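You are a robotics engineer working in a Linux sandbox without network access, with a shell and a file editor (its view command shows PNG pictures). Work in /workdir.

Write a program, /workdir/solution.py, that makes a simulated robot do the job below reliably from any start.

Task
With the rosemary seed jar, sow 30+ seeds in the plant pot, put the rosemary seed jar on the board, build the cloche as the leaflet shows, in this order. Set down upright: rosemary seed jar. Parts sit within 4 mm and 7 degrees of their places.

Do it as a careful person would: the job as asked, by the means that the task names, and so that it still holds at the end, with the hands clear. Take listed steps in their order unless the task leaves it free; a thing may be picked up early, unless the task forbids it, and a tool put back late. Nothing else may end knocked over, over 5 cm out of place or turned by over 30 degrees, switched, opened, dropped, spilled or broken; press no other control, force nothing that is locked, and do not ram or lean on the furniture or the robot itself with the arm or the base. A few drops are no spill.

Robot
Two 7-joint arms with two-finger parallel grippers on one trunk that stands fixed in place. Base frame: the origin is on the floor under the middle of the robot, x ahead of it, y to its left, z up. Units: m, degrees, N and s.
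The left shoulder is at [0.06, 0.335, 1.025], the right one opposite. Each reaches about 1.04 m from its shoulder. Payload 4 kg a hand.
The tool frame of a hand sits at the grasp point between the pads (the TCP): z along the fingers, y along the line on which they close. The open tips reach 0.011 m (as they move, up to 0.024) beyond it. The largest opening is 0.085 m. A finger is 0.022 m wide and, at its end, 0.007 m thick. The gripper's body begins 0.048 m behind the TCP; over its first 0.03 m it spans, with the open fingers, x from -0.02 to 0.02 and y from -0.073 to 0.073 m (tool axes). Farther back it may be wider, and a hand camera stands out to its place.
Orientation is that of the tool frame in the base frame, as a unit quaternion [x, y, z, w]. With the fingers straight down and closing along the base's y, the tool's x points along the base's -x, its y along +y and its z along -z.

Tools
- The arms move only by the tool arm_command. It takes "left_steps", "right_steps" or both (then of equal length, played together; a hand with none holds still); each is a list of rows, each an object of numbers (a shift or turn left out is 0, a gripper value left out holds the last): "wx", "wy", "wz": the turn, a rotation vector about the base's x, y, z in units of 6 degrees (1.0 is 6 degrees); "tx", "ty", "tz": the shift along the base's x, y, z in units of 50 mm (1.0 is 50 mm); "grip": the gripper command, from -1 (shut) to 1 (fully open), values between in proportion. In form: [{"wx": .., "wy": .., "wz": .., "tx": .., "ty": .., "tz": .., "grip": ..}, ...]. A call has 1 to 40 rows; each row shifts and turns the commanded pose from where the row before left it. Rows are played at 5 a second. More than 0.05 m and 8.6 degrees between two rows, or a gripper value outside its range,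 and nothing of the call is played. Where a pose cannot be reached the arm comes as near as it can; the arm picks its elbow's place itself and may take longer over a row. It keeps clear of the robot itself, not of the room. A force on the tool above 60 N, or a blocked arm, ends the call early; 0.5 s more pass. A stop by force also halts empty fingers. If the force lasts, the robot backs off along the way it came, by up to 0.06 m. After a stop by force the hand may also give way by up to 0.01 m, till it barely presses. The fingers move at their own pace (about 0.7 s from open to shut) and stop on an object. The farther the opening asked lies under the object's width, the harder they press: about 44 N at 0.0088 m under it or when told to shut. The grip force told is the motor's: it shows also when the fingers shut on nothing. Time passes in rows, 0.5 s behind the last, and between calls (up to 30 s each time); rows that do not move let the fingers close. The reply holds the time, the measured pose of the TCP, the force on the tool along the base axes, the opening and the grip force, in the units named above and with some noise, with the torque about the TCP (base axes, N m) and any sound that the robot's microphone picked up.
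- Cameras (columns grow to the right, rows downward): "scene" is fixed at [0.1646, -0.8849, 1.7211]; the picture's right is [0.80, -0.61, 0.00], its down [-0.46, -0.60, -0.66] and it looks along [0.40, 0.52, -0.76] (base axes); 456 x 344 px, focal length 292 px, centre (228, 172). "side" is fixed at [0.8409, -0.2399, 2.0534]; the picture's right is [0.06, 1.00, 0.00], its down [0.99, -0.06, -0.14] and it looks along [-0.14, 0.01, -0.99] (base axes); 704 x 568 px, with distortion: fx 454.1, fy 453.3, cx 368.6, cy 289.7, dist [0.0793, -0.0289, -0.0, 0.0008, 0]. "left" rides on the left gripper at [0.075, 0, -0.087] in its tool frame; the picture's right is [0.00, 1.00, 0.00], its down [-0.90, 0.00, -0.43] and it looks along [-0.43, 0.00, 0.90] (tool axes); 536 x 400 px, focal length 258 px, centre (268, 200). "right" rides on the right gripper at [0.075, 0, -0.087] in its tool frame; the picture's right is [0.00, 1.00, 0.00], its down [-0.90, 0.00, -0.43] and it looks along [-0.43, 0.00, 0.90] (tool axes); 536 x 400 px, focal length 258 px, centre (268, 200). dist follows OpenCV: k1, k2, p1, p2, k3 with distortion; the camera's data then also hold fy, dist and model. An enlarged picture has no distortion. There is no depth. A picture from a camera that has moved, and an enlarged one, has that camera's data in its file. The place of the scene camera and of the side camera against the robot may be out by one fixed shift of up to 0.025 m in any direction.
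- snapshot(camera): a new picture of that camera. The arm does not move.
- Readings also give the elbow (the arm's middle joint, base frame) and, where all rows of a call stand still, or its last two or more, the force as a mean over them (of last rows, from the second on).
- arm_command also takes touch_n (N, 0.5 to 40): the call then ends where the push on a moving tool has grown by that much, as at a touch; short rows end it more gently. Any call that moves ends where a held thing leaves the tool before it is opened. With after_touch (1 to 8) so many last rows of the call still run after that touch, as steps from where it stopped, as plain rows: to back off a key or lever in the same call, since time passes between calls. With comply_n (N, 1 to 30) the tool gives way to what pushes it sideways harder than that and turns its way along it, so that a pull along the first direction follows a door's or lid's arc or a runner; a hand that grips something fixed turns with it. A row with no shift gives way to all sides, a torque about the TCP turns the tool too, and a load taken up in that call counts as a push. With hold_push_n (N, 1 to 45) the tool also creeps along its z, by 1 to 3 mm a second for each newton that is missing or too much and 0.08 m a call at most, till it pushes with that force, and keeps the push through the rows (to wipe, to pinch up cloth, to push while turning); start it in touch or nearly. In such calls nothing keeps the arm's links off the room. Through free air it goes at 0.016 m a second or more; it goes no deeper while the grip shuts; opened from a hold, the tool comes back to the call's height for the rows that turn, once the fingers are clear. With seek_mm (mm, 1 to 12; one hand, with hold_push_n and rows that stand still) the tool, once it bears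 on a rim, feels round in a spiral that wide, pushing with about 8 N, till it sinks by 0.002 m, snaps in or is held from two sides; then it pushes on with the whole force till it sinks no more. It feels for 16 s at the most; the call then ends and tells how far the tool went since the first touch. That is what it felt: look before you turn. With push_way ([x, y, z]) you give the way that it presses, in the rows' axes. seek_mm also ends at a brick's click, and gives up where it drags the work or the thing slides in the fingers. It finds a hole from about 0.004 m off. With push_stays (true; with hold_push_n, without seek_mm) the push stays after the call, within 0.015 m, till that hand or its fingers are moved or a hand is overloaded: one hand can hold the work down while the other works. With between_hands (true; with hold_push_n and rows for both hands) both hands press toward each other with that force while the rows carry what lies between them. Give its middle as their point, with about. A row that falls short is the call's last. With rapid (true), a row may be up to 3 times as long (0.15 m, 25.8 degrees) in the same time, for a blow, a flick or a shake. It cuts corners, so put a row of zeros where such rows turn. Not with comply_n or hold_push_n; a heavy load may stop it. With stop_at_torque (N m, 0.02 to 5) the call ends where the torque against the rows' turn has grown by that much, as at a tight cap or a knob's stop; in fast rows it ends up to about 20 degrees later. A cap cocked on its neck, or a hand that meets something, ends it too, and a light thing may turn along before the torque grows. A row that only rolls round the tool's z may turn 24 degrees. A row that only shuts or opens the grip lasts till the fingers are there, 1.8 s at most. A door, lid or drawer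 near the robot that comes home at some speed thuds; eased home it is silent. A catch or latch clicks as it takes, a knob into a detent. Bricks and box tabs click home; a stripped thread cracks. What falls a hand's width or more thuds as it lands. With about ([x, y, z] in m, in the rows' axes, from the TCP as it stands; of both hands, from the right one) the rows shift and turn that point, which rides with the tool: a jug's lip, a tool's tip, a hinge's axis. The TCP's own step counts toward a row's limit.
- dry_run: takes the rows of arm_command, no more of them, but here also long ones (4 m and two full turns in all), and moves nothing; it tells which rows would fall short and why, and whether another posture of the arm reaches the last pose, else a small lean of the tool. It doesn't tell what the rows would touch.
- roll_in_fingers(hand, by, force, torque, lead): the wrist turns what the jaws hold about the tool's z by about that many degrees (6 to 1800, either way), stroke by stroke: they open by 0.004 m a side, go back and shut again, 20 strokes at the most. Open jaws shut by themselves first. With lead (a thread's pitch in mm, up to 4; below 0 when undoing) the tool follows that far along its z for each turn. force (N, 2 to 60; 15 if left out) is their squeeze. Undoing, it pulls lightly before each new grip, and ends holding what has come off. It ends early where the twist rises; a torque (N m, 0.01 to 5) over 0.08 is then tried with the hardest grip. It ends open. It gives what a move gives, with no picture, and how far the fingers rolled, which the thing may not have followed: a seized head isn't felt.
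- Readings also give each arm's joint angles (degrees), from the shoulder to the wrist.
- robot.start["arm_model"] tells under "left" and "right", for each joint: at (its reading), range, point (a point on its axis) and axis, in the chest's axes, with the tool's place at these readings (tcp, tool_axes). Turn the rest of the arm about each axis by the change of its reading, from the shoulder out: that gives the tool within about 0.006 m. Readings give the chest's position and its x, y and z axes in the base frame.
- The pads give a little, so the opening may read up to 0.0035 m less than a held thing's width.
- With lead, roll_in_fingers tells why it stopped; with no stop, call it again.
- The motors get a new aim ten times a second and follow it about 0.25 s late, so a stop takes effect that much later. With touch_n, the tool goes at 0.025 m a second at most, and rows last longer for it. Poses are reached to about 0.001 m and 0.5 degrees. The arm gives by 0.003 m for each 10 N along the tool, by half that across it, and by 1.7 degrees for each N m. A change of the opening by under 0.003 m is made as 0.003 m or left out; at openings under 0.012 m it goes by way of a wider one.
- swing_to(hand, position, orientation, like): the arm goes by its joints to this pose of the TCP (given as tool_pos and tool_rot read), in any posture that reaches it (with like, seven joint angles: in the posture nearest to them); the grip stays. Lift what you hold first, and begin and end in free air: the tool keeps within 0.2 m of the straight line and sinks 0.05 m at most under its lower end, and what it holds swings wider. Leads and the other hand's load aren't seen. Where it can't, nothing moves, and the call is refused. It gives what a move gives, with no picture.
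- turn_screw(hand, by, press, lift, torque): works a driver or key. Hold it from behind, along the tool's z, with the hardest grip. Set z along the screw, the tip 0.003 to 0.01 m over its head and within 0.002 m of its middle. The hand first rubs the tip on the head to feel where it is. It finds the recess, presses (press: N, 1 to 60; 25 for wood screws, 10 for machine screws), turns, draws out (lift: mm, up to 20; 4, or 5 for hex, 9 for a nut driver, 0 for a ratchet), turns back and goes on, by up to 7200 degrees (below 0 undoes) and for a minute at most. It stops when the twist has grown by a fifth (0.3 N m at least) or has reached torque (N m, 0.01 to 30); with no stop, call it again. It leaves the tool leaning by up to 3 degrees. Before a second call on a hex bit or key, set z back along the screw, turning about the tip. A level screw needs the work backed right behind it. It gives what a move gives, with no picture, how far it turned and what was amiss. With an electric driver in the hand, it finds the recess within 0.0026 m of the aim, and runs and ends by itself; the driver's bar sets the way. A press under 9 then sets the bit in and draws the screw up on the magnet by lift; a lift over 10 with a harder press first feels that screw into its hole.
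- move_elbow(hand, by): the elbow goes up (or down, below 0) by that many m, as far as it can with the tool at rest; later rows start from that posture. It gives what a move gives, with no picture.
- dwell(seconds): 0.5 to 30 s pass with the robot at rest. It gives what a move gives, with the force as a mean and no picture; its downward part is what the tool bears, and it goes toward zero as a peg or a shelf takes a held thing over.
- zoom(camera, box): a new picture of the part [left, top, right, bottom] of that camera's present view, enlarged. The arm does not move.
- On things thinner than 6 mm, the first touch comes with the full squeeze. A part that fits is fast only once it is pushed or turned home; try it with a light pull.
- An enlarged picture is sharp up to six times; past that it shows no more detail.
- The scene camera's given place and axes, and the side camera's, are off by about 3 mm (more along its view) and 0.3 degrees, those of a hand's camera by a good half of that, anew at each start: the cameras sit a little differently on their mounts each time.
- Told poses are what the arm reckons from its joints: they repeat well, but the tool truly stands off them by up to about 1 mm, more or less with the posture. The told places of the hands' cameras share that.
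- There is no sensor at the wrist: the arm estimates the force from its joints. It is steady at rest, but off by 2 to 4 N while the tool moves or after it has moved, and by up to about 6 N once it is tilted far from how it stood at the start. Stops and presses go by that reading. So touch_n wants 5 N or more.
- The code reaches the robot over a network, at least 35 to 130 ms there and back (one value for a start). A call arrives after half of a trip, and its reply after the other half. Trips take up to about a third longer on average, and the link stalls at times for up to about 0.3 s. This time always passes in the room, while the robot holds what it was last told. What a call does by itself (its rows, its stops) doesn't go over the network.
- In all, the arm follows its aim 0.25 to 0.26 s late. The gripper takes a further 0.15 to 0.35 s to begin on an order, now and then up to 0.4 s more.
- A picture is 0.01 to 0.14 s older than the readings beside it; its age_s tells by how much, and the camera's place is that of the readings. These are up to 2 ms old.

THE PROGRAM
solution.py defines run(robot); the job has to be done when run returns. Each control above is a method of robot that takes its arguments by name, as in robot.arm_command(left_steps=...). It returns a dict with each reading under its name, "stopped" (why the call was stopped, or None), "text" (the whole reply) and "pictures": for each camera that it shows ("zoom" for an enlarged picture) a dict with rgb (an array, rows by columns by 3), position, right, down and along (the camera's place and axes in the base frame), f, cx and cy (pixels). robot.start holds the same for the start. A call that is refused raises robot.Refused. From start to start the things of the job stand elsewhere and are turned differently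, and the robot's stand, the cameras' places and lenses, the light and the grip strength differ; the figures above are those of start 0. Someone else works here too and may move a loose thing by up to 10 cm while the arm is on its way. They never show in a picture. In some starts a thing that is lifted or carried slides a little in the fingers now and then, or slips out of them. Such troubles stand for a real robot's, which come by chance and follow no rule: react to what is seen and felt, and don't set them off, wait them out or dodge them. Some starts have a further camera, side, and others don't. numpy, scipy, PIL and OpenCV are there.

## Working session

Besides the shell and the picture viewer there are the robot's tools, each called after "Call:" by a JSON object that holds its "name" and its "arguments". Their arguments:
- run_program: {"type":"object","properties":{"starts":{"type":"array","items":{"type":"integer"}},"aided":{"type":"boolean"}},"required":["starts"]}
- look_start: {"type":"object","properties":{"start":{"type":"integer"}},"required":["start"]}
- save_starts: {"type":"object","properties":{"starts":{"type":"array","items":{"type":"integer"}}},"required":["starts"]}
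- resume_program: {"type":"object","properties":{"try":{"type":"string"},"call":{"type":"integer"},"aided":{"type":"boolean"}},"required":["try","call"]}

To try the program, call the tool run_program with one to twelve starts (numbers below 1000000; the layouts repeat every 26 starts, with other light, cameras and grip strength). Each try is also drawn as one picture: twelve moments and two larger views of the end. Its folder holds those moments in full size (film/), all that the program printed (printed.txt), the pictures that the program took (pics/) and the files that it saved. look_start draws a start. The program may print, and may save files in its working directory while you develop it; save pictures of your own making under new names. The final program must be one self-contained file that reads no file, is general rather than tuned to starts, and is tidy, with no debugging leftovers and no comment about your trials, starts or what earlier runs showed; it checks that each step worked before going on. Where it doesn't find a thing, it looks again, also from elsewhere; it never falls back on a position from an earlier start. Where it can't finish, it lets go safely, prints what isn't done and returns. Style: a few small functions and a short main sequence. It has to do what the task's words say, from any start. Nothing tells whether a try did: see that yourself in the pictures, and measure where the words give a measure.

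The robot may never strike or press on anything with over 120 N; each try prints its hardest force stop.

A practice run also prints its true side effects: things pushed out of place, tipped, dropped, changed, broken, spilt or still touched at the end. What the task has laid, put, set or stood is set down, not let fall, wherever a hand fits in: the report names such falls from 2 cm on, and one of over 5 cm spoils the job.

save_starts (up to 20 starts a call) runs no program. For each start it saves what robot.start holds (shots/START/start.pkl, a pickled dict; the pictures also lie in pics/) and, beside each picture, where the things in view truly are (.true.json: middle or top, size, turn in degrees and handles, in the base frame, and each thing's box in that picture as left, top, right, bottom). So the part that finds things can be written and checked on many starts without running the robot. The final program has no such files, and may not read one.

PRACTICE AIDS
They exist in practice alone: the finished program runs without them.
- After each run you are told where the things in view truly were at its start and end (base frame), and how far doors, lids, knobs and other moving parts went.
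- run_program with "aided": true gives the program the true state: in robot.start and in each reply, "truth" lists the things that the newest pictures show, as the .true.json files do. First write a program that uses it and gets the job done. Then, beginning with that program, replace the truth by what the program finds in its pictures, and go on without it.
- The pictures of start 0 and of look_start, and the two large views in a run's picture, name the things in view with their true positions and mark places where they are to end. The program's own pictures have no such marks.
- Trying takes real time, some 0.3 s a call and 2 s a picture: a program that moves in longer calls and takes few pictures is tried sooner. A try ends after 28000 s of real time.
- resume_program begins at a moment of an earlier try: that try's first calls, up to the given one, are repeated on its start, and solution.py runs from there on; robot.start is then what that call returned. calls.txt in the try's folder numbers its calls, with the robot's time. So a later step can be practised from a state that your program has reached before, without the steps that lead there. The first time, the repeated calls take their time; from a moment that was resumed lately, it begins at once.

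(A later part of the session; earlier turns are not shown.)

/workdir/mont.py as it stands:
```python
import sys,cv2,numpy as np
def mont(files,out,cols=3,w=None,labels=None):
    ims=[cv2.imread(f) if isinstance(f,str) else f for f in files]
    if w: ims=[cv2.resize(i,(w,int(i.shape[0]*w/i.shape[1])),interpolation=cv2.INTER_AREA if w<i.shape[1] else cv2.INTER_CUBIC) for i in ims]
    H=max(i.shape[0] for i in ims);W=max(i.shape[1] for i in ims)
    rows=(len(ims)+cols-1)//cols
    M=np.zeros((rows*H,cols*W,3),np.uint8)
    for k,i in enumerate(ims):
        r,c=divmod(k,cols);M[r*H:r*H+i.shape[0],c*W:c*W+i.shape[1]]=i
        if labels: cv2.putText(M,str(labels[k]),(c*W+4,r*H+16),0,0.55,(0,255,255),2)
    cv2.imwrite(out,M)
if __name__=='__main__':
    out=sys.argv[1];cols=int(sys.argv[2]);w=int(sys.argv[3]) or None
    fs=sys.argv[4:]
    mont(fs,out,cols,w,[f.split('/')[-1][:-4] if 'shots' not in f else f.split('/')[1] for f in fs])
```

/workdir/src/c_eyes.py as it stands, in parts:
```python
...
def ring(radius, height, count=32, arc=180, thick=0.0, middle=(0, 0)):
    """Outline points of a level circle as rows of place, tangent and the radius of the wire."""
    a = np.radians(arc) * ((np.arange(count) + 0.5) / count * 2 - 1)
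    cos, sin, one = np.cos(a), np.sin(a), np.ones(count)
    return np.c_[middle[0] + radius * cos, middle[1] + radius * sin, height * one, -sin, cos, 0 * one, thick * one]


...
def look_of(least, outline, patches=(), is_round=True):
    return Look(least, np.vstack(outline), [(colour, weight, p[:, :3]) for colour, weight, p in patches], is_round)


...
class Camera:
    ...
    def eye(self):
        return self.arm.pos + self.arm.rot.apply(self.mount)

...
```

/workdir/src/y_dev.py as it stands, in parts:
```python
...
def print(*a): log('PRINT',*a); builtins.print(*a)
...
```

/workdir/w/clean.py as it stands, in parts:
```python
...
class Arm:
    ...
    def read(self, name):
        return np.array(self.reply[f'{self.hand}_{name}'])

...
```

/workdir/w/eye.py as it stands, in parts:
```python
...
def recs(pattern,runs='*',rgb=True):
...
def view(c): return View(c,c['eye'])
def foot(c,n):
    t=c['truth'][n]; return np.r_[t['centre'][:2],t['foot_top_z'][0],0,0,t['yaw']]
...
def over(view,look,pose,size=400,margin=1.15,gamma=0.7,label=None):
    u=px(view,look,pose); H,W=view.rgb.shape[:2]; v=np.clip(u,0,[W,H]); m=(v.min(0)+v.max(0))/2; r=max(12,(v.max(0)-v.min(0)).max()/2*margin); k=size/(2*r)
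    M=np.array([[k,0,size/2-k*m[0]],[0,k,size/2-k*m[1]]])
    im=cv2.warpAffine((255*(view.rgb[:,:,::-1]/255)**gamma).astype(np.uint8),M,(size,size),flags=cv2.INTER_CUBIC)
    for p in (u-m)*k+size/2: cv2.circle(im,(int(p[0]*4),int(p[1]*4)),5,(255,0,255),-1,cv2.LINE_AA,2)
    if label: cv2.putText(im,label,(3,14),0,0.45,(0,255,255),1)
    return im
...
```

```bash
cd /workdir; cat src/e_steps.py src/y_dev.py; cat w/eye.py
```

```text
# ---------------------------------------------------------------- finding the things

LOOKOUTS = [(0.45, 0.0), (0.60, 0.0), (0.36, 0.0), (0.50, 0.22), (0.50, -0.22)]
REACHES = {'board': ways(0.1, 0, 10), 'holder': ways(0.016, 0.004, 8), 'thermometer': ways(0.014),
           'stake': ways(0.008, 0, 4)}


def locate(bench, arm, name, guess=None):
    """Looks for a thing near a guess, or near where it was last seen, and notes where it is."""
    guess = bench.at[name] if guess is None else guess
    pose = arm.camera.measure(name, guess, REACHES.get(name, ways(0.012, 0.007)), bench.yaw.get(name, 0))
    if pose is None:
        return False
    bench.at[name] = pose[:3]
    if not LOOKS[name].round:
        bench.yaw[name] = pose[5]
    if name == 'holder':
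        bench.at['stake'] = pose[:3] - ROD_OFFSET * heading(pose[5] + 90) + HOLDER_FLOOR * Z
        bench.at['thermometer'][2] = bench.at['stake'][2]
    return True


def search(bench, arm, view, name):
    """Tries the likeliest places of a wide picture in enlarged ones."""
    height = bench.at[name][2] if name in bench.at else BOARD + {'thermometer': HOLDER_FLOOR, 'jar': -0.005, 'pot': -0.005}.get(name, 0)
    grid = np.array([(x, y, height, 0, 0, 0) for x in np.arange(0.42, 1.12, 0.004) for y in np.arange(-0.55, 0.65, 0.004)])
    scores = np.concatenate([match(view, LOOKS[name], part, 2) for part in np.array_split(grid, 10)])
    for _ in range(4):
        best = grid[np.argmax(scores), :3]
        if locate(bench, arm, name, best):
            return True
        scores[np.linalg.norm(grid[:, :3] - best, axis=1) < 0.03] = -np.inf
    return False


def find(bench, arm, view, name):
    """The dish's sockets tell how it and the board are turned; the thermometer leads to the holder."""
    if name == 'board':
        if 'dish' not in bench.yaw:
            return False
        bench.yaw.setdefault('board', bench.yaw['dish'])
        return locate(bench, arm, 'board', at_height(bench.at['dish'], BOARD))
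    if name == 'stake':
        if 'board' not in bench.yaw or not search(bench, arm, view, 'thermometer'):
            return False
        across = heading(bench.yaw.setdefault('holder', bench.yaw['board']) + 90)
        return locate(bench, arm, 'holder', bench.at['thermometer'] - ROD_OFFSET * across - HOLDER_FLOOR * Z)
    if not search(bench, arm, view, name):
        return False
    if name == 'dish':
        pose = arm.camera.measure('sockets', bench.at['dish'], ways(0.002, 0, 180))
        if pose is None:
            return False
        bench.yaw['dish'] = pose[5]
    return True


def lookouts(bench, places=LOOKOUTS):
    """Brings an arm to one place above the table after another."""
    for x, y in places:
        yield begin(bench, [pose_plan(bench, (x, y, 1.28), attitude(0, 36, 180))])[0]


def survey(bench, names):
    for arm in lookouts(bench):
        view = arm.camera.whole()
        names = [name for name in names if not find(bench, arm, view, name)]
        if not names:
            return
    raise Trouble('not found standing: ' + ', '.join(names))


def count_seeds(bench, arm):
    """The number of seeds that show on the soil, by the area of their colour."""
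    if not locate(bench, arm, 'pot'):
        return 0
    view, _ = arm.camera.close_up(LOOKS['held pot'], np.r_[bench.at['pot'], 0, 0, 0][None])
    pitch = 0.0003
    grid = np.array(list(itertools.product(np.arange(-0.04, 0.04, pitch), repeat=2)))
    soil = bench.at['pot'] + np.insert(grid[np.linalg.norm(grid, axis=1) < 0.038], 2, 0.078, axis=1)
    return view.sample('seed', view.local(soil)).sum() * pitch ** 2 / SEED_AREA


# ---------------------------------------------------------------- taking and carrying

PLAY = {'jar': ways(0.007, 0.010, tilt=10, pivot=0.06), 'pot': ways(0.007, 0.008, tilt=8, pivot=0.082),
        'stake': ways(0.001, 0, tilt=7, pivot=0.114), 'thermometer': ways(0.001, 0.005, tilt=10, pivot=0.114),
        'dome': ways(0.005, 0.008, tilt=7, pivot=0.18), 'plug': ways(0.006, 0.007)}


def inspect(arm):
    """Measures how the held thing lies in the fingers."""
    name = arm.load.name
    look = 'held ' + name if 'held ' + name in LOOKS else name
    for _ in range(2):
        pose = arm.camera.measure(look, arm.foot, PLAY[name], bearing(arm.rot.apply(Y)), arm.rot.apply(arm.load.axis))
        if pose is not None:
            return arm.hold(name, pose[:3], turns(pose).apply(Z))
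    raise Setback(f'the {name} is not in the fingers')


def carry(arm, poses, **speed):
    """Moves with a load; where the robot stops for a slip, goes on only if the load is still there."""
    for pose in poses:
        for _ in range(4):
            stopped = arm.follow([pose], **speed)
            if not stopped:
                break
            arm.wait(0.7)
            inspect(arm)
        if stopped:
            raise Setback(stopped)


def close_in(bench, arm, name, path):
    """Goes to the grasp in short moves, and looks before each that the thing is still there."""
    grip, rot = GRIPS[name], path[0][1]
    landmark = 'holder' if name == 'stake' else name
    arm.grip(grip.opening)
    if grip.roll and not locate(bench, arm, landmark):
        raise Setback(f'the {name} was moved')
    for share in (1, 0.65, 0.3, 0):
        stopped = arm.move(tcp_for(name, bench.at[name], rot) - share * grip.standoff * rot.apply(Z), rot,
                           step=0.03 if share == 1 else 0.012)
        if stopped or not locate(bench, arm, landmark):
            arm.shift((share - 1) * grip.standoff * rot.apply(Z), step=0.012)
            raise Setback(stopped or f'the {name} was moved')
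    arm.move(tcp_for(name, bench.at[name], rot), step=0.004)


def fetch(bench, name):
    """Takes a thing and lifts it a little; gives the arm and the lean of its hand."""
    arm, path = begin(bench, plans_for(bench, name))
    close_in(bench, arm, name, path)
    arm.grip(GRIPS[name].squeeze)
    arm.wait(0.8)
    arm.hold(name, bench.at[name], Z)
    carry(arm, [(arm.aim[0] + (0.04 if name in RODS else 0.018) * Z, arm.aim[1])], step=0.008)
    inspect(arm)
    return arm, np.degrees(np.arccos(-path[0][1].apply(Z)[2]))


def pose_for(arm, foot, rot=None, axis=Z):
    """The pose of the TCP, turned as little as can be from rot, that has the load's foot and axis as given."""
    rot = arm.aim[1] if rot is None else rot
    rot = Rot.align_vectors([axis], [rot.apply(arm.load.axis)])[0] * rot
    return foot - rot.apply(arm.load.foot), rot


def cross_over(bench, arm, foot, rot, axis=Z):
    """Carries the load upright to a place, high enough for all that stands between."""
    height = max(foot[2], arm.foot[2], bench.height_over(arm.load.name, arm.foot, foot))
    carry(arm, [pose_for(arm, at_height(arm.foot, height))], step=0.015, turn=3)
    carry(arm, [pose_for(arm, at_height(foot, height), rot, axis), pose_for(arm, foot, rot, axis)], step=0.018, turn=3)
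    inspect(arm)


def bring_over(bench, arm, lean, aside=0.0, axis=Z):
    """Carries the load to above its seat; gives the seat."""
    name = arm.load.name
    _, _, path = best_way(arm, [place_leg(bench, name, lean)], swing=False)
    above, seat = (pos - tcp_for(name, 0 * Z, rot) for pos, rot in path[:2])
    cross_over(bench, arm, above + aside, path[0][1], axis)
    return seat


def line_up(arm, foot, axis=Z):
    """Sets the load's foot and axis, and takes up what the arm falls short."""
    carry(arm, [pose_for(arm, foot, axis=axis)], step=0.008, turn=2)
    for _ in range(3):
        if apart(arm.foot, foot) > 0.0003:
            arm.shift(foot - arm.foot)


def lower(arm, height, step=0.002, touch=6):
    """Straight down till the load's foot is at that height; tells whether it met something before."""
    return bool(arm.shift((height - arm.foot[2]) * Z, step=step, touch_n=touch))


def release(bench, arm):
    name, foot = arm.load.name, arm.foot
    arm.grip(GRIPS[name].opening)
    arm.load, bench.at[name] = None, foot
    away = arm.rot.apply(-Z) if GRIPS[name].roll else Z
    arm.shift((0.08 if GRIPS[name].roll else 0.04) * away, step=0.012)


def let_go(bench):
    """Puts what a hand holds back where it was taken, and lifts the hands."""
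    for arm in bench.arms:
        if arm.load:
            home = bench.at[arm.load.name]
            try:
                inspect(arm)
                cross_over(bench, arm, home + 0.04 * Z, None)
                line_up(arm, home + 0.035 * Z)
                lower(arm, home[2] - 0.003)
            except Setback as setback:
                print(setback)
            release(bench, arm)
            bench.at = dict(bench.at)
        rise(arm)


# ---------------------------------------------------------------- the steps

def pour(bench, arm, lean):
    _, _, path = best_way(arm, [pour_leg(bench), place_leg(bench, 'jar', lean)], swing=False)
    pos, rot = path[0]
    carry(arm, [(at_height(arm.aim[0], pos[2]), arm.aim[1]), (pos, rot)])
    inspect(arm)
    carry(arm, path[1:6])
    watch(bench, arm, 'pot')
    arm.follow(path[6:9])
    arm.follow(path[9:12], turn=3)
    arm.wait(1.0)
    carry(arm, path[12:], turn=8)
    inspect(arm)


def watch(bench, arm, name):
    pass


def set_jar(bench, arm, lean):
    pour(bench, arm, lean)
    spot = bring_over(bench, arm, lean)
    line_up(arm, spot + 0.012 * Z)
    inspect(arm)
    line_up(arm, spot + 0.008 * Z)
    lower(arm, spot[2] - 0.006)


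def set_pot(bench, arm, lean):
    seat = bring_over(bench, arm, lean)
    line_up(arm, seat + 0.016 * Z)
    inspect(arm)
    watch(bench, arm, 'dish')
    line_up(arm, seat + 0.014 * Z)
    lower(arm, seat[2] - 0.003, step=0.0015)


def sight_socket(bench, arm):
    """The middle of the top of the socket that the held rod is for."""
    name = arm.load.name
    expected = bench.seat(name) + (SOCKET_TOP - DISH_FLOOR) * Z
    pose = arm.camera.measure(name + ' socket', expected, ways(0.005, 0, 3 * (name == 'stake')), bench.yaw['dish'])
    if pose is None:
        raise Setback(f'the socket for the {name} is not where it was')
    return pose[:3]


def set_rod(bench, arm, lean):
    """The rod passes the pot's rim a little to the outside; where it misses, the touch tells its tip's height."""
    name = arm.load.name
    out = bench.outward(name)
    axis = Z + 0.04 * out * (name == 'thermometer')
    seat = bring_over(bench, arm, lean, 0.004 * out, axis)
    line_up(arm, seat + 0.04 * Z + 0.003 * out, axis)
    for _ in range(5):
        inspect(arm)
        socket = sight_socket(bench, arm)
        line_up(arm, socket + 0.004 * Z, axis)
        if not lower(arm, socket[2] - 0.015) or arm.foot[2] < socket[2] - 0.008:
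            return
        arm.hold(name, at_height(arm.foot, socket[2]), arm.rot.apply(arm.load.axis))
        arm.shift(0.016 * Z, step=0.004)
    raise Setback(f'the {name} does not go into its socket')


def set_dome(bench, arm, lean):
    above = bring_over(bench, arm, lean)
    for _ in range(3):
        if not locate(bench, arm, 'dish'):
            raise Setback('the dish is not where it was')
        seat = bench.seat('dome')
        line_up(arm, seat + 0.128 * Z)
        if not lower(arm, seat[2] + 0.03, step=0.005):
            inspect(arm)
            line_up(arm, seat + 0.024 * Z)
            lower(arm, seat[2] - 0.006, step=0.003)
            if arm.foot[2] < seat[2] + 0.004:
                return
        arm.shift((seat[2] + 0.13 - arm.foot[2]) * Z, step=0.01)
        inspect(arm)
    raise Setback('the dome does not go down')


def set_plug(bench, arm, lean):
    bring_over(bench, arm, lean)
    for _ in range(3):
        if not locate(bench, arm, 'dome'):
            raise Setback('the dome is not where it was')
        seat = bench.seat('plug')
        line_up(arm, seat + 0.016 * Z)
        lower(arm, seat[2] - 0.02, touch=40)
        if arm.foot[2] < seat[2] + 0.003:
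            return
        arm.shift(0.02 * Z, step=0.004)
        inspect(arm)
    raise Setback('the plug does not go in')


SETTERS = {'jar': set_jar, 'pot': set_pot, 'stake': set_rod, 'thermometer': set_rod, 'dome': set_dome, 'plug': set_plug}


def sits(bench, arm, name):
    """Whether the thing is seen standing in its place."""
    seat = at_height(bench.at[name], bench.at['board'][2]) if name == 'jar' else bench.seat(name)
    bench.yaw['stake'] = bench.yaw['dish']
    if not locate(bench, arm, name, seat):
        return False
    return apart(bench.at[name], seat) < (0.012 if name in RODS else 0.006) and abs(bench.at[name][2] - seat[2]) < 0.004


def put(bench, name):
    """Takes a thing to its place; after a setback, looks around and starts over."""
    for _ in range(4):
        try:
            arm, lean = fetch(bench, name)
            SETTERS[name](bench, arm, lean)
            release(bench, arm)
            if sits(bench, arm, name) or any(sits(bench, arm, name) for arm in lookouts(bench, LOOKOUTS[:2])):
                return
            print(f'The {name} does not sit in its place.')
        except Setback as setback:
            print(f'Setback: {setback}.')
            let_go(bench)
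        survey(bench, [SEATS[name][0], name] + ['pot'] * (name == 'jar'))
    raise Trouble(f'the {name} could not be put in its place')


def sow(bench):
    for _ in range(2):
        put(bench, 'jar')
        if any(count_seeds(bench, arm) >= SEEDS_WANTED for arm in lookouts(bench, LOOKOUTS[1::-1])):
            return
    raise Trouble('too few seeds show in the pot')


def run(robot):
    bench = Bench(robot)
    to_do = list(GRIPS)
    try:
        survey(bench, ['dish', 'board', 'stake', 'dome', 'plug', 'jar', 'pot'])
        while to_do:
            if to_do[0] == 'jar':
                sow(bench)
            else:
                put(bench, to_do[0])
            to_do.pop(0)
        print('Done: the seeds are sown, the jar is on the board and the cloche is built.')
    except (Trouble, robot.Refused) as trouble:
        print(f'Stopped: {trouble}. Not done: {", ".join(to_do)}.')
    let_go(bench)


# ======================= development hooks
import pickle, time, builtins, traceback
NAMES={'rosemary seed jar':'jar','plant pot':'pot','cloche dish':'dish','plant stake':'stake','stem thermometer':'thermometer','clear dome':'dome','vent plug':'plug','stake holder':'holder','cloche leaflet':'leaflet','cloche board':'board'}
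D=dict(n=0,T={},last={},t=0,pic=None,score=0,calls=0,bench=None,rel=None)
def log(*a):
    with open('log.txt','a') as f: builtins.print(f"{D['t']:5.0f} c{D['calls']}",*a,file=f)
def print(*a): log('PRINT',*a); builtins.print(*a)
def mm(v): return '['+' '.join('%.1f'%(1000*x) for x in v)+']'
class Spy:
    def __init__(s,r): s.r=r; s.start=r.start; s.Refused=r.Refused
    def __getattr__(s,k):
        def call(**a):
            D['calls']+=1
            try: r=getattr(s.r,k)(**a)
            except s.r.Refused as e: log('REFUSED',k,e); raise
            D['t']=r.get('t',D['t'])
            if k=='zoom':
                D['pic']=r['pictures']['zoom']; D['T']={NAMES[t['name']]:t for t in r.get('truth') or [] if t['name'] in NAMES and 'centre' in t}
                held=[a.load.name for a in D['bench'].arms if a.load] if D['bench'] else []
                for t in r.get('truth') or []:
                    if 'centre' not in t: continue
                    n=NAMES.get(t['name'],t['name']); o=D['last'].get(n)
                    if n not in held and o and np.linalg.norm(np.subtract(t['centre'],o['centre']))>0.0025: log('MOVED',n,mm(np.subtract(t['centre'],o['centre'])),'yaw',t['yaw']-o['yaw'],'tilt',t['tilt'])
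                    D['last'][n]=None if n in held else t
            elif r['stopped'] or 'out of reach' in r['text'] or 'sound' in r['text']:
                h='left' if 'left_steps' in a or a.get('hand')=='left' else 'right'
                extra=[l[:90] for l in r['text'].split('\n') if not l.startswith(('t:','left_','right_','chest','left joints','right joints','truth','stopped'))]
                log('stop:',str(r['stopped'])[:60],'F',r[h+'_wrist_force'],'w',r[h+'_width'],extra)
            return r
        return call
_fit=fit
def fit(view,look,pose,reach):
    p,s=_fit(view,look,pose,reach); D['fit']=(p,s,match(view,look._replace(patches=[]),p[None])[0],pose); return p,s
def truth_for(name,pose):
    T=D['T']; ax=turns(pose).apply(Z); base=name.replace('held ','')
    if name.endswith('socket') and 'dish' in T:
        d=T['dish']; return pose[:3]-np.r_[d['centre'][:2],d['foot_top_z'][0]+SOCKET_TOP]-SOCKET_RADIUS*heading(d['yaw'])*(1 if name[0]=='t' else -1),d
    if name=='sockets': base='dish'
    if name=='board' and 'board' not in T: base='dish'
    if base not in T: return None,None
    t=T[base]; h=(t['foot_top_z'][1]-t['foot_top_z'][0])/2
    return np.r_[(pose[:3]+h*ax-t['centre'])[:2],pose[2]-t['foot_top_z'][name=='board' and base=='board']],t
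_measure=Camera.measure
def measure(self,name,foot,reach,yaw=0.0,axis=Z):
    D['fit']=None; r=_measure(self,name,foot,reach,yaw,axis); arm=self.arm
    if D['fit'] is None: log('  see',name,'out of view'); return r
    p,s,o,guess=D['fit']; e,t=truth_for(name,p); D['n']+=1; tag='%03d_%s'%(D['n'],name.replace(' ','-'))
    held=bool(arm.load and arm.load.name==name.replace('held ',''))
    cv2.imwrite(tag+'.png',D['pic']['rgb'][:,:,::-1])
    pickle.dump(dict({k:v for k,v in D['pic'].items() if k!='rgb'},name=name,eye=self.eye,guess=guess,reach=reach,pose=p,score=s,outline=o,truth=D['T'],err=e,held=held,tcp=arm.pos,quat=arm.rot.as_quat(),ok=r is not None,ctx=D.get('ctx'),load=arm.load and arm.load.name),open(tag+'.pkl','wb'))
    x=''
    if e is not None:
        x='err '+mm(e)
        if not LOOKS[name].round: x+=' dyaw %.1f'%((p[5]-t['yaw']+90)%180-90)
        if held: x+=' tilt %.1f/%s'%(np.hypot(*p[3:5]),t['tilt'])
    log('  see' if r is not None else '  NOT',tag,'%.2f(%.2f)'%(s,o),'d',mm(p[:3]-guess[:3]),x,'w %.1f'%(1000*arm.read('width')) if held else '')
    return r
Camera.measure=measure
_whole=Camera.whole
def whole(self):
    v=_whole(self); D['n']+=1; tag='%03d_whole'%D['n']; cv2.imwrite(tag+'.png',v.rgb[:,:,::-1].astype(np.uint8))
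    pickle.dump(dict(name='whole',eye=v.eye,f=v.f,cx=v.centre[0]+0.5,cy=v.centre[1]+0.5,right=v.axes[0],down=v.axes[1],along=v.axes[2],truth=D['T']),open(tag+'.pkl','wb')); return v
Camera.whole=whole
def traced(f,show=None):
    def g(*a,**k):
        old=D.get('ctx'); D['ctx']=f.__name__
        try: r=f(*a,**k)
        finally: D['ctx']=old
        if show: log(f.__name__,show(r,*a))
        return r
    return g
def desc(r):
    e=r.as_euler('ZYZ',degrees=True); return f'y{e[0]:.0f} l{180-e[1]:.0f}'
_best=best_way
def best_way(arm,legs,swing):
    r=_best(arm,legs,swing); D.setdefault('costs',[]).append(arm.hand[0]+'%.0f'%r[0]); return r
begin=traced(begin,lambda r,*a:(r[0].hand,desc(r[1][0][1]),D.pop('costs')))
bring_over=traced(bring_over,lambda r,b,arm,*a:(desc(arm.rot),D.pop('costs')))
lower=traced(lower,lambda r,arm,h,*a:(r,'foot %.4f aim %.4f'%(arm.foot[2],h),arm.read('wrist_force').tolist()))
count_seeds=traced(count_seeds,lambda r,*a:'%.0f'%r)
sits=traced(sits,lambda r,b,arm,n:(n,bool(r)))
search,close_in,inspect=traced(search),traced(close_in),traced(inspect)
_watch=watch
def watch(bench,arm,name):
    D['ctx']='watch_own'; arm.camera.measure(name,bench.at[name],ways(0.012,0.004))
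    D['ctx']='watch'; bench.other(arm).camera.measure(name,bench.at[name],ways(0.012,0.004)); D['ctx']=None
    return _watch(bench,arm,name)
_Bench=Bench
def Bench(robot):
    D['bench']=_Bench(robot); return D['bench']
_run=run
def run(robot):
    try: _run(Spy(robot))
    except Exception: print('EXC',traceback.format_exc()[-900:])
    L=D['last']
    if L.get('dish'):
        d=L['dish']; c=np.array(d['centre'])
        for n,u in(('pot',0),('stake',-1),('thermometer',1),('dome',0),('plug',0)):
            if L.get(n): log('END',n,mm((L[n]['centre']-c-u*SOCKET_RADIUS*heading(d['yaw']))[:2]),'z %.0f'%(1000*(L[n]['foot_top_z'][0]-d['foot_top_z'][0]-SEATS[n][1]-DISH_FLOOR*(n=='plug'))),'tilt',L[n]['tilt'])
import sys,time,glob,pickle; sys.path[:0]=['/workdir/w','/workdir']
exec(open('/workdir/w/clean.py').read())
from mont import mont
np.set_printoptions(linewidth=200,suppress=True,precision=2)
def recs(pattern,runs='*',rgb=True):
    out=[]
    for f in sorted(glob.glob(f'/workdir/runs/{runs}/[0-9][0-9][0-9]_{pattern}.pkl')):
        c=pickle.load(open(f,'rb'))
        if 'eye' not in c: continue
        c['tag']=f.split('runs/')[-1][:-4].replace('start','s')
        if rgb: c['rgb']=cv2.imread(f[:-4]+'.png')[:,:,::-1]
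        out.append(c)
    return out
def view(c): return View(c,c['eye'])
def foot(c,n):
    t=c['truth'][n]; return np.r_[t['centre'][:2],t['foot_top_z'][0],0,0,t['yaw']]
def px(view,look,pose): return view.pixels(outline_at(view,look,*placing(view,look,np.array([pose],float)))[0])[0]
def over(view,look,pose,size=400,margin=1.15,gamma=0.7,label=None):
    u=px(view,look,pose); H,W=view.rgb.shape[:2]; v=np.clip(u,0,[W,H]); m=(v.min(0)+v.max(0))/2; r=max(12,(v.max(0)-v.min(0)).max()/2*margin); k=size/(2*r)
    M=np.array([[k,0,size/2-k*m[0]],[0,k,size/2-k*m[1]]])
    im=cv2.warpAffine((255*(view.rgb[:,:,::-1]/255)**gamma).astype(np.uint8),M,(size,size),flags=cv2.INTER_CUBIC)
    for p in (u-m)*k+size/2: cv2.circle(im,(int(p[0]*4),int(p[1]*4)),5,(255,0,255),-1,cv2.LINE_AA,2)
    if label: cv2.putText(im,label,(3,14),0,0.45,(0,255,255),1)
    return im
def sc(v,look,q):
    r=match(v,look._replace(patches=[]),np.array([q],float)); return float(r[0][0] if isinstance(r,tuple) else r[0])
def tune(make,p0,items,reach,rounds=3,span=0.0015):
    p=np.array(p0,float)
    for r in range(rounds):
        if reach is not None:
            for it in items: it[1]=fit(it[0],make(*p),it[2] if len(it)>2 else it[1],reach)[0]
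        for k in range(len(p)):
            ds=np.linspace(-span,span,31)
            s=[np.mean([sc(it[0],make(*(p+d*np.eye(len(p))[k])),it[1]) for it in items]) for d in ds]
            p[k]+=ds[np.argmax(s)]
        print((p*1000).round(2),round(max(s),3))
    return p
```

View /workdir/start0/pics/000_side.png

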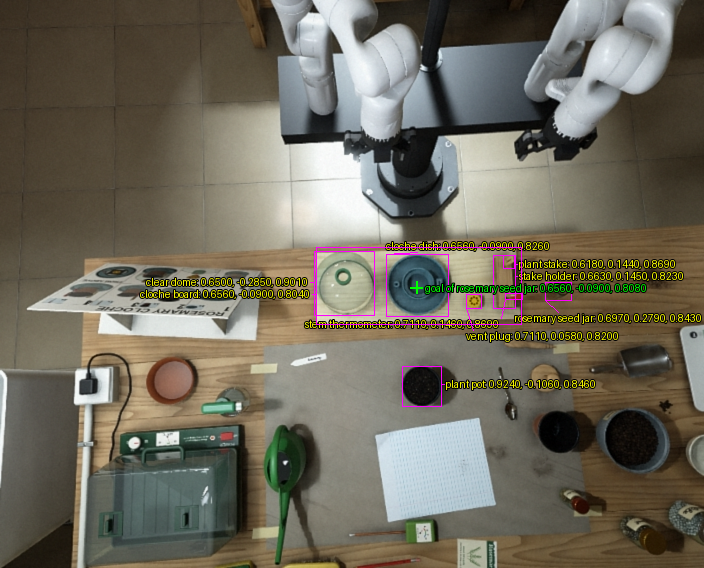

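```bash
cd /workdir; ls runs | tail -20; ls runs/019_start0 | head -150 | tr '\n' ' '; cat mont.py; cat runs/019_start0/log.txt | cut -c1-150 | head -120
```

```text
003_start1
004_start1
005_start1
006_start1
007_start1
008_start1
009_start1
010_start1
011_start1
012_start1
012_start21
013_start1
014_start1
014_start4
015_start1
016_start1
018_start0
018_start2
019_start0
019_start21
001_whole.pkl 001_whole.png 002_dish.pkl 002_dish.png 003_sockets.pkl 003_sockets.png 004_board.pkl 004_board.png 005_thermometer.pkl 005_thermometer.png 006_holder.pkl 006_holder.png 007_dome.pkl 007_dome.png 008_plug.pkl 008_plug.png 009_jar.pkl 009_jar.png 010_pot.pkl 010_pot.png 011_jar.pkl 011_jar.png 012_jar.pkl 012_jar.png 013_jar.pkl 013_jar.png 014_jar.pkl 014_jar.png 015_jar.pkl 015_jar.png 016_jar.pkl 016_jar.png 017_jar.pkl 017_jar.png 018_pot.pkl 018_pot.png 019_pot.pkl 019_pot.png 020_jar.pkl 020_jar.png 021_jar.pkl 021_jar.png 022_jar.pkl 022_jar.png 023_jar.pkl 023_jar.png 024_pot.pkl 024_pot.png 025_pot.pkl 025_pot.png 026_pot.pkl 026_pot.png 027_pot.pkl 027_pot.png 028_pot.pkl 028_pot.png 029_pot.pkl 029_pot.png 030_held-pot.pkl 030_held-pot.png 031_held-pot.pkl 031_held-pot.png 032_held-pot.pkl 032_held-pot.png 033_dish.pkl 033_dish.png 034_dish.pkl 034_dish.png 035_pot.pkl 035_pot.png 036_holder.pkl 036_holder.png 037_holder.pkl 037_holder.png 038_holder.pkl 038_holder.png 039_holder.pkl 039_holder.png 040_held-stake.pkl 040_held-stake.png 041_held-stake.pkl 041_held-stake.png 042_held-stake.pkl 042_held-stake.png 043_stake-socket.pkl 043_stake-socket.png 044_held-stake.pkl 044_held-stake.png 045_stake-socket.pkl 045_stake-socket.png 046_stake.pkl 046_stake.png 047_thermometer.pkl 047_thermometer.png 048_thermometer.pkl 048_thermometer.png 049_thermometer.pkl 049_thermometer.png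 050_thermometer.pkl 050_thermometer.png 051_held-thermometer.pkl 051_held-thermometer.png 052_held-thermometer.pkl 052_held-thermometer.png 053_held-thermometer.pkl 053_held-thermometer.png 054_thermometer-socket.pkl 054_thermometer-socket.png 055_thermometer.pkl 055_thermometer.png 056_thermometer.pkl 056_thermometer.png 057_dome.pkl 057_dome.png 058_dome.pkl 058_dome.png 059_dome.pkl 059_dome.png 060_dome.pkl 060_dome.png 061_dome.pkl 061_dome.png 062_dome.pkl 062_dome.png 063_dish.pkl 063_dish.png 064_dome.pkl 064_dome.png 065_dome.pkl 065_dome.png 066_whole.pkl 066_whole.png 067_dish.pkl 067_dish.png 068_sockets.pkl 068_sockets.png 069_dome.pkl 069_dome.png 070_whole.pkl 070_whole.png 071_dish.pkl 071_dish.png 072_sockets.pkl 072_sockets.png 073_dome.pkl 073_dome.png 074_dome.pkl 074_dome.png 075_dome.pkl 075_dome.png import sys,cv2,numpy as np
def mont(files,out,cols=3,w=None,labels=None):
    ims=[cv2.imread(f) if isinstance(f,str) else f for f in files]
    if w: ims=[cv2.resize(i,(w,int(i.shape[0]*w/i.shape[1])),interpolation=cv2.INTER_AREA if w<i.shape[1] else cv2.INTER_CUBIC) for i in ims]
    H=max(i.shape[0] for i in ims);W=max(i.shape[1] for i in ims)
    rows=(len(ims)+cols-1)//cols
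    M=np.zeros((rows*H,cols*W,3),np.uint8)
    for k,i in enumerate(ims):
        r,c=divmod(k,cols);M[r*H:r*H+i.shape[0],c*W:c*W+i.shape[1]]=i
        if labels: cv2.putText(M,str(labels[k]),(c*W+4,r*H+16),0,0.55,(0,255,255),2)
    cv2.imwrite(out,M)
if __name__=='__main__':
    out=sys.argv[1];cols=int(sys.argv[2]);w=int(sys.argv[3]) or None
    fs=sys.argv[4:]
    mont(fs,out,cols,w,[f.split('/')[-1][:-4] if 'shots' not in f else f.split('/')[1] for f in fs])
   18 c4 begin ('left', 'y0 l36', ['l0', 'r0', 'r1'])
   18 c9   see 002_dish 0.99(0.77) d [0.4 -0.3 2.3] err [0.4 -0.3 2.3] 
   18 c10   see 003_sockets 0.61(0.61) d [-0.0 -0.4 0.0] err [0.4 -0.6 2.3] dyaw 0.3 
   18 c11   see 004_board 0.75(0.75) d [0.8 0.7 0.0] err [1.3 0.4 0.0] dyaw 0.2 
   18 c12   see 005_thermometer 1.07(0.57) d [2.6 1.2 0.0] err [3.6 1.2 1.0] 
   18 c13   see 006_holder 0.54(0.54) d [-5.5 -5.1 2.0]  
   18 c14   see 007_dome 0.98(0.68) d [-1.4 0.5 0.0] err [0.6 -0.5 0.0] 
   18 c15   see 008_plug 0.85(0.56) d [-0.8 -0.2 2.5] err [0.2 -0.2 2.5] 
   18 c16   see 009_jar 0.96(0.74) d [1.3 -0.2 -0.8] err [0.3 -1.2 2.2] 
   18 c17   see 010_pot 1.03(0.53) d [4.0 -1.5 -5.0] err [4.0 -1.5 -5.0] 
   53 c19 begin ('right', 'y0 l70', ['l10', 'r1', 'l1'])
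   54 c21   see 011_jar 0.98(0.70) d [-0.8 1.3 -0.7] err [-0.6 0.1 1.5] 
   57 c23   see 012_jar 0.85(0.62) d [1.2 -1.4 -1.5] err [0.6 -1.3 0.0] 
   59 c25   see 013_jar 0.90(0.69) d [-0.4 0.4 -0.0] err [0.2 -0.9 0.0] 
   60 c27   see 014_jar 0.91(0.68) d [-0.2 -0.0 0.8] err [0.1 -0.9 0.8] 
   62 c29   see 015_jar 0.90(0.69) d [0.1 0.3 0.2] err [0.2 -0.7 1.0] 
   67 c34   see 016_jar 0.92(0.66) d [0.0 0.1 -0.4] err [0.1 -1.2 0.5] tilt 0.2/0 w 38.3
   74 c37   see 017_jar 0.90(0.62) d [-0.2 0.1 -0.2] err [0.3 -1.4 0.1] tilt 0.3/0 w 38.3
   81 c43   see 018_pot 1.07(0.65) d [0.2 1.2 -1.7] err [4.2 -0.3 -6.7] 
   81 c44   see 019_pot 0.92(0.42) d [5.2 -7.8 -1.1] err [9.2 -9.3 -6.1] 
  101 c57   see 020_jar 0.88(0.60) d [1.0 0.4 3.8] err [0.2 -0.7 -0.1] tilt 1.0/1 w 38.3
  107 c61   see 021_jar 0.88(0.59) d [-0.6 -1.2 -3.6] err [0.3 -1.3 1.1] tilt 2.4/2 w 38.3
  107 c61 bring_over ('y-24 l69', ['r93', 'r1'])
  114 c66   see 022_jar 0.84(0.59) d [0.0 1.4 0.3] err [0.7 -1.1 0.8] tilt 1.4/1 w 38.3
  118 c69 stop: stopped in row 7 (right hand): the force on the tool changed F [-1.7, 1.4, 0.1] w 0.0383 []
  118 c69 lower (True, 'foot 0.8088 aim 0.8020', [-1.7, 1.4, 0.1])
  122 c72   see 023_jar 0.88(0.65) d [0.5 -0.6 -0.5] err [0.7 -1.2 -0.5] 
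  122 c72 sits ('jar', True)
  143 c75 begin ('left', 'y0 l36', ['l0', 'r0', 'r1'])
  143 c76   see 024_pot 1.02(0.52) d [-2.4 -0.2 -1.5] err [1.7 -1.7 -6.5] 
  143 c77 count_seeds 138
  149 c78 begin ('left', 'y-12 l70', ['l12', 'r13'])
  150 c80   see 025_pot 1.05(0.55) d [1.1 -1.0 -3.8] err [2.8 -2.7 -10.3] 
  153 c82   see 026_pot 0.96(0.46) d [0.6 0.5 5.6] err [3.3 -2.2 -4.7] 
  154 c84   see 027_pot 1.04(0.54) d [-6.4 1.9 4.0] err [-3.0 -0.3 -0.7] 
  156 c86   see 028_pot 1.04(0.54) d [0.8 -0.0 0.1] err [-2.2 -0.3 -0.5] 
  158 c88   see 029_pot 1.07(0.57) d [0.5 0.3 0.4] err [-1.8 -0.1 -0.2] 
  162 c93   see 030_held-pot 0.59(0.59) d [6.0 -2.1 -3.3] err [1.1 -1.0 -3.4] tilt 2.8/0 w 77.2
  170 c97   see 031_held-pot 0.59(0.59) d [0.3 0.4 -0.2] err [2.0 -0.9 -0.3] tilt 0.6/3 w 77.2
  170 c97 bring_over ('y0 l67', ['l8'])
  175 c102   see 032_held-pot 0.60(0.60) d [-0.0 -0.2 0.1] err [1.8 -0.9 -1.4] tilt 0.2/3 w 77.2
  175 c103   NOT 033_dish 0.13(0.13) d [5.6 -1.6 1.2] err [6.0 -1.9 3.5] 
  175 c104   see 034_dish 0.58(0.45) d [0.7 -0.2 -1.2] err [1.1 -0.5 1.2] 
  183 c109 lower (False, 'foot 0.8346 aim 0.8343', [0.6, 1.2, -1.0])
  186 c112   see 035_pot 1.07(0.57) d [-4.6 -0.4 -1.8] err [-2.2 -0.7 0.5] 
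  186 c112 sits ('pot', True)
  204 c115 begin ('right', 'y-2 l35', ['l9', 'rinf', 'l3', 'r0', 'l1'])
  207 c118   see 036_holder 0.62(0.62) d [-0.3 1.9 -3.5] err [0.7 0.4 -1.5] dyaw -0.1 
  209 c120   see 037_holder 0.62(0.62) d [0.0 -0.8 0.4] err [0.7 -0.3 -1.2] dyaw 0.0 
  210 c122   see 038_holder 0.61(0.61) d [0.1 -0.2 -0.1] err [0.8 -0.5 -1.2] dyaw -0.1 
  212 c124   see 039_holder 0.61(0.61) d [0.3 0.4 -0.7] err [1.0 -0.1 -1.9] dyaw -0.0 
  218 c129   see 040_held-stake 1.04(0.87) d [1.3 -0.2 0.0] err [1.1 -0.1 -1.5] dyaw 0.1 tilt 0.7/0 w 3.3
  223 c133   see 041_held-stake 1.21(0.91) d [0.3 0.2 0.0] err [0.8 0.2 -1.9] dyaw 0.0 tilt 0.3/1 w 3.3
  223 c133 bring_over ('y-2 l34', ['r0'])
  227 c136   see 042_held-stake 1.16(0.86) d [0.2 0.0 0.0] err [2.0 0.2 -1.3] dyaw 0.0 tilt 0.3/1 w 3.3
  227 c137   see 043_stake-socket 0.54(0.54) d [-1.5 0.3 0.0] err [-1.4 0.0 2.3] dyaw 0.0 
  233 c142 stop: stopped in row 8 (right hand): the force on the tool changed F [0.3, 1.1, 1.7] w 0.0033 []
  233 c142 lower (True, 'foot 0.8353 aim 0.8263', [0.3, 1.1, 1.7])
  234 c144   see 044_held-stake 1.16(0.86) d [-3.8 0.1 0.0] err [-1.2 0.1 2.7] dyaw 0.2 tilt 2.0/1 w 3.3
  234 c145   see 045_stake-socket 0.44(0.44) d [-2.1 0.3 0.0] err [-2.0 0.0 2.3] dyaw 0.1 
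  239 c148 lower (False, 'foot 0.8272 aim 0.8263', [1.9, 0.5, 0.7])
  242 c151   see 046_stake 0.51(0.51) d [-4.4 3.2 0.0] err [-4.2 2.4 2.3] dyaw 1.5 
  242 c151 sits ('stake', True)
  256 c154 begin ('left', 'y0 l35', ['l322', 'rinf', 'l0', 'r0', 'r0'])
  260 c157   see 047_thermometer 0.84(0.43) d [-0.7 0.1 0.0] err [2.9 1.3 -0.9] 
  261 c159   see 048_thermometer 0.87(0.45) d [-0.5 0.2 0.0] err [2.4 1.5 -0.9] 
  263 c161   see 049_thermometer 0.81(0.39) d [0.2 -0.3 0.0] err [2.6 1.2 -0.9] 
  264 c163   see 050_thermometer 0.79(0.38) d [-0.4 0.2 0.0] err [2.2 1.4 -0.9] 
  270 c168   see 051_held-thermometer 0.71(0.71) d [-7.6 -0.9 3.4] err [-2.0 -0.8 2.3] tilt 4.0/3 w 13.9
  277 c172   see 052_held-thermometer 0.67(0.67) d [2.7 -1.3 -3.6] err [-0.8 -0.6 -3.1] tilt 2.0/2 w 13.9
  277 c172 bring_over ('y-21 l39', ['l0'])
  283 c177   see 053_held-thermometer 0.68(0.68) d [-0.0 0.5 0.1] err [-1.0 -0.2 -2.1] tilt 2.4/3 w 13.9
  283 c178   see 054_thermometer-socket 0.60(0.60) d [-3.1 -0.4 0.0] err [-2.4 0.4 2.3] 
  289 c183 lower (False, 'foot 0.8259 aim 0.8263', [-0.1, -0.7, -0.5])
  293 c186   see 055_thermometer 0.53(0.20) d [-13.3 -3.1 0.0] err [-10.7 0.1 3.3] 
  293 c186 sits ('thermometer', False)
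  310 c189 begin ('right', 'y0 l36', ['l0', 'r0', 'l1'])
  310 c190   see 056_thermometer 0.75(0.43) d [-9.9 -2.4 0.0] err [-7.2 0.9 3.3] 
  310 c190 sits ('thermometer', True)
  315 c191 begin ('right', 'y24 l20', ['linf', 'r0'])
  318 c194   see 057_dome 0.95(0.65) d [-0.9 -0.1 0.2] err [-0.3 -0.6 0.2] 
  319 c196   see 058_dome 0.95(0.65) d [0.2 -0.2 -0.2] err [-0.1 -0.8 0.1] 
  321 c198   see 059_dome 0.91(0.64) d [-0.3 -0.1 -0.1] err [-0.3 -0.9 -0.1] 
  322 c200   see 060_dome 0.87(0.61) d [0.1 0.0 -0.1] err [-0.2 -0.8 -0.2] 
  327 c205   see 061_dome 0.67(0.49) d [-0.3 0.5 0.1] err [-0.5 -0.0 -0.4] tilt 0.2/0 w 37.6
  334 c209   see 062_dome 0.59(0.46) d [-0.2 0.9 0.5] err [-1.1 -0.7 0.6] tilt 0.6/0 w 37.6
  334 c209 bring_over ('y49 l21', ['r0'])
  334 c210   NOT 063_dish 0.27(0.27) d [-1.0 -0.2 -0.7] err [-0.6 0.5 1.7] 
  334 c210 PRINT Setback: the dish is not where it was.
  334 c211   see 064_dome 0.62(0.47) d [0.1 -0.1 -0.1] err [-1.0 -0.6 0.4] tilt 0.5/0 w 37.6
  341 c215   see 065_dome 0.63(0.46) d [0.9 -1.1 -0.3] err [-0.5 -1.0 0.0] tilt 0.2/0 w 37.6
  349 c220 stop: stopped in row 20 (right hand): the force on the tool change F [1.2, 0.3, 2.1] w 0.0376 []
  349 c220 lower (True, 'foot 0.8080 aim 0.8048', [1.2, 0.3, 2.1])
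  358 c224 begin ('right', 'y0 l36', ['l0', 'r0'])
  358 c229   see 067_dish 0.65(0.47) d [-0.5 0.1 -0.5] err [-0.5 1.1 1.8] 
  358 c230   NOT 068_sockets 0.23(0.23) d [-0.1 -0.5 0.0] err [-0.6 0.6 1.8] dyaw 0.1 
  358 c231   see 069_dome 0.99(0.69) d [-0.2 1.0 0.7] err [-2.2 1.0 0.6] 
  366 c232 begin ('right', 'y0 l36', ['l0', 'r0'])
  366 c237   see 071_dish 0.72(0.51) d [0.8 0.6 -0.8] err [0.8 1.6 1.0] 
  366 c238   see 072_sockets 0.29(0.29) d [-0.1 -0.6 0.0] err [0.7 1.0 1.0] dyaw -0.1 
  376 c239 begin ('right', 'y36 l20', ['linf', 'r0'])
  378 c242   see 073_dome 0.95(0.65) d [0.9 -2.0 -0.4] err [-1.2 -1.1 0.2] 
  380 c244   see 074_dome 0.93(0.63) d [0.1 0.1 -0.3] err [-1.1 -1.0 -0.1] 
  381 c246   see 075_dome 0.89(0.62) d [-0.1 -0.1 0.2] err [-1.3 -1.1 0.1] 
  383 c248   see 076_dome 0.85(0.59) d [0.9 0.5 -1.2] err [-0.4 -0.6 -1.0] 
  388 c253   see 077_dome 0.63(0.48) d [-1.0 2.6 0.2] err [-0.1 0.8 -0.5] tilt 0.8/0 w 37.3
  395 c257   see 078_dome 0.60(0.45) d [1.2 -0.1 0.1] err [-0.0 1.6 1.1] tilt 0.9/1 w 37.3
  395 c257 bring_over ('y46 l20', ['r0'])
  395 c258   NOT 079_dish 0.30(0.30) d [-1.3 -1.2 -0.2] err [-0.5 0.4 0.8] 
  395 c258 PRINT Setback: the dish is not where it was.
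  395 c259   see 080_dome 0.62(0.47) d [-1.4 -2.7 0.8] err [-1.1 -0.3 1.9] tilt 0.6/1 w 37.3
  401 c263   see 081_dome 0.62(0.47) d [1.4 -0.2 -0.3] err [-0.2 -0.7 -0.1] tilt 0.5/0 w 37.3
  410 c268 stop: stopped in row 20 (right hand): the force on the tool change F [0.9, -0.2, 1.5] w 0.0373 []
  410 c268 lower (True, 'foot 0.8075 aim 0.8040', [0.9, -0.2, 1.5])
  418 c272 begin ('right', 'y0 l36', ['l0', 'r0'])
  418 c277   see 083_dish 0.67(0.49) d [-0.3 0.1 0.9] err [-0.3 1.1 1.9] 
  418 c278   see 084_sockets 0.26(0.26) d [-0.2 -0.3 0.0] err [-0.4 0.8 1.9] dyaw 0.1 
  418 c279   see 085_dome 0.98(0.68) d [0.8 1.2 0.8] err [-1.2 1.2 0.3] 
  428 c280 begin ('right', 'y36 l20', ['linf', 'r0'])
  430 c283   see 086_dome 0.92(0.62) d [0.7 -1.7 -0.4] err [-0.5 -0.4 -0.0] 
```

```bash
cd /workdir; cat > w/t8.py <<'E'
exec(open('/workdir/w/eye.py').read())
ims=[]
for c in recs('pot','019_start0')[:1]+recs('pot','019_start0')[3:4]+recs('pot','019_start0')[6:7]+recs('pot','019_start21')[:1]+[c for c in recs('pot','019_start21') if c['ctx']=='count_seeds'][:1]:
    v=view(c); p=foot(c,'pot') if 'pot' in c['truth'] else c['pose']
    print(c['tag'],c['ctx'],c['f'],np.linalg.norm(c['eye']-p[:3]))
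    lk=look_of(0,[ring(0.0476,0.0819,4)])
    ims.append(over(v,lk,p,500,1.5,1.0))
mont(ims,'w/o.png',3)
E
python w/t8.py
```

```text
019_s0/010_pot search 1376.2 0.7570196378258244
019_s0/024_pot count_seeds 1471.3 0.675026385503288
019_s0/027_pot close_in 452.7 0.19630996583520405
019_s21/010_pot search 1394.8 0.7306997854051931
019_s21/024_pot count_seeds 1474.5 0.6576944465615743
```

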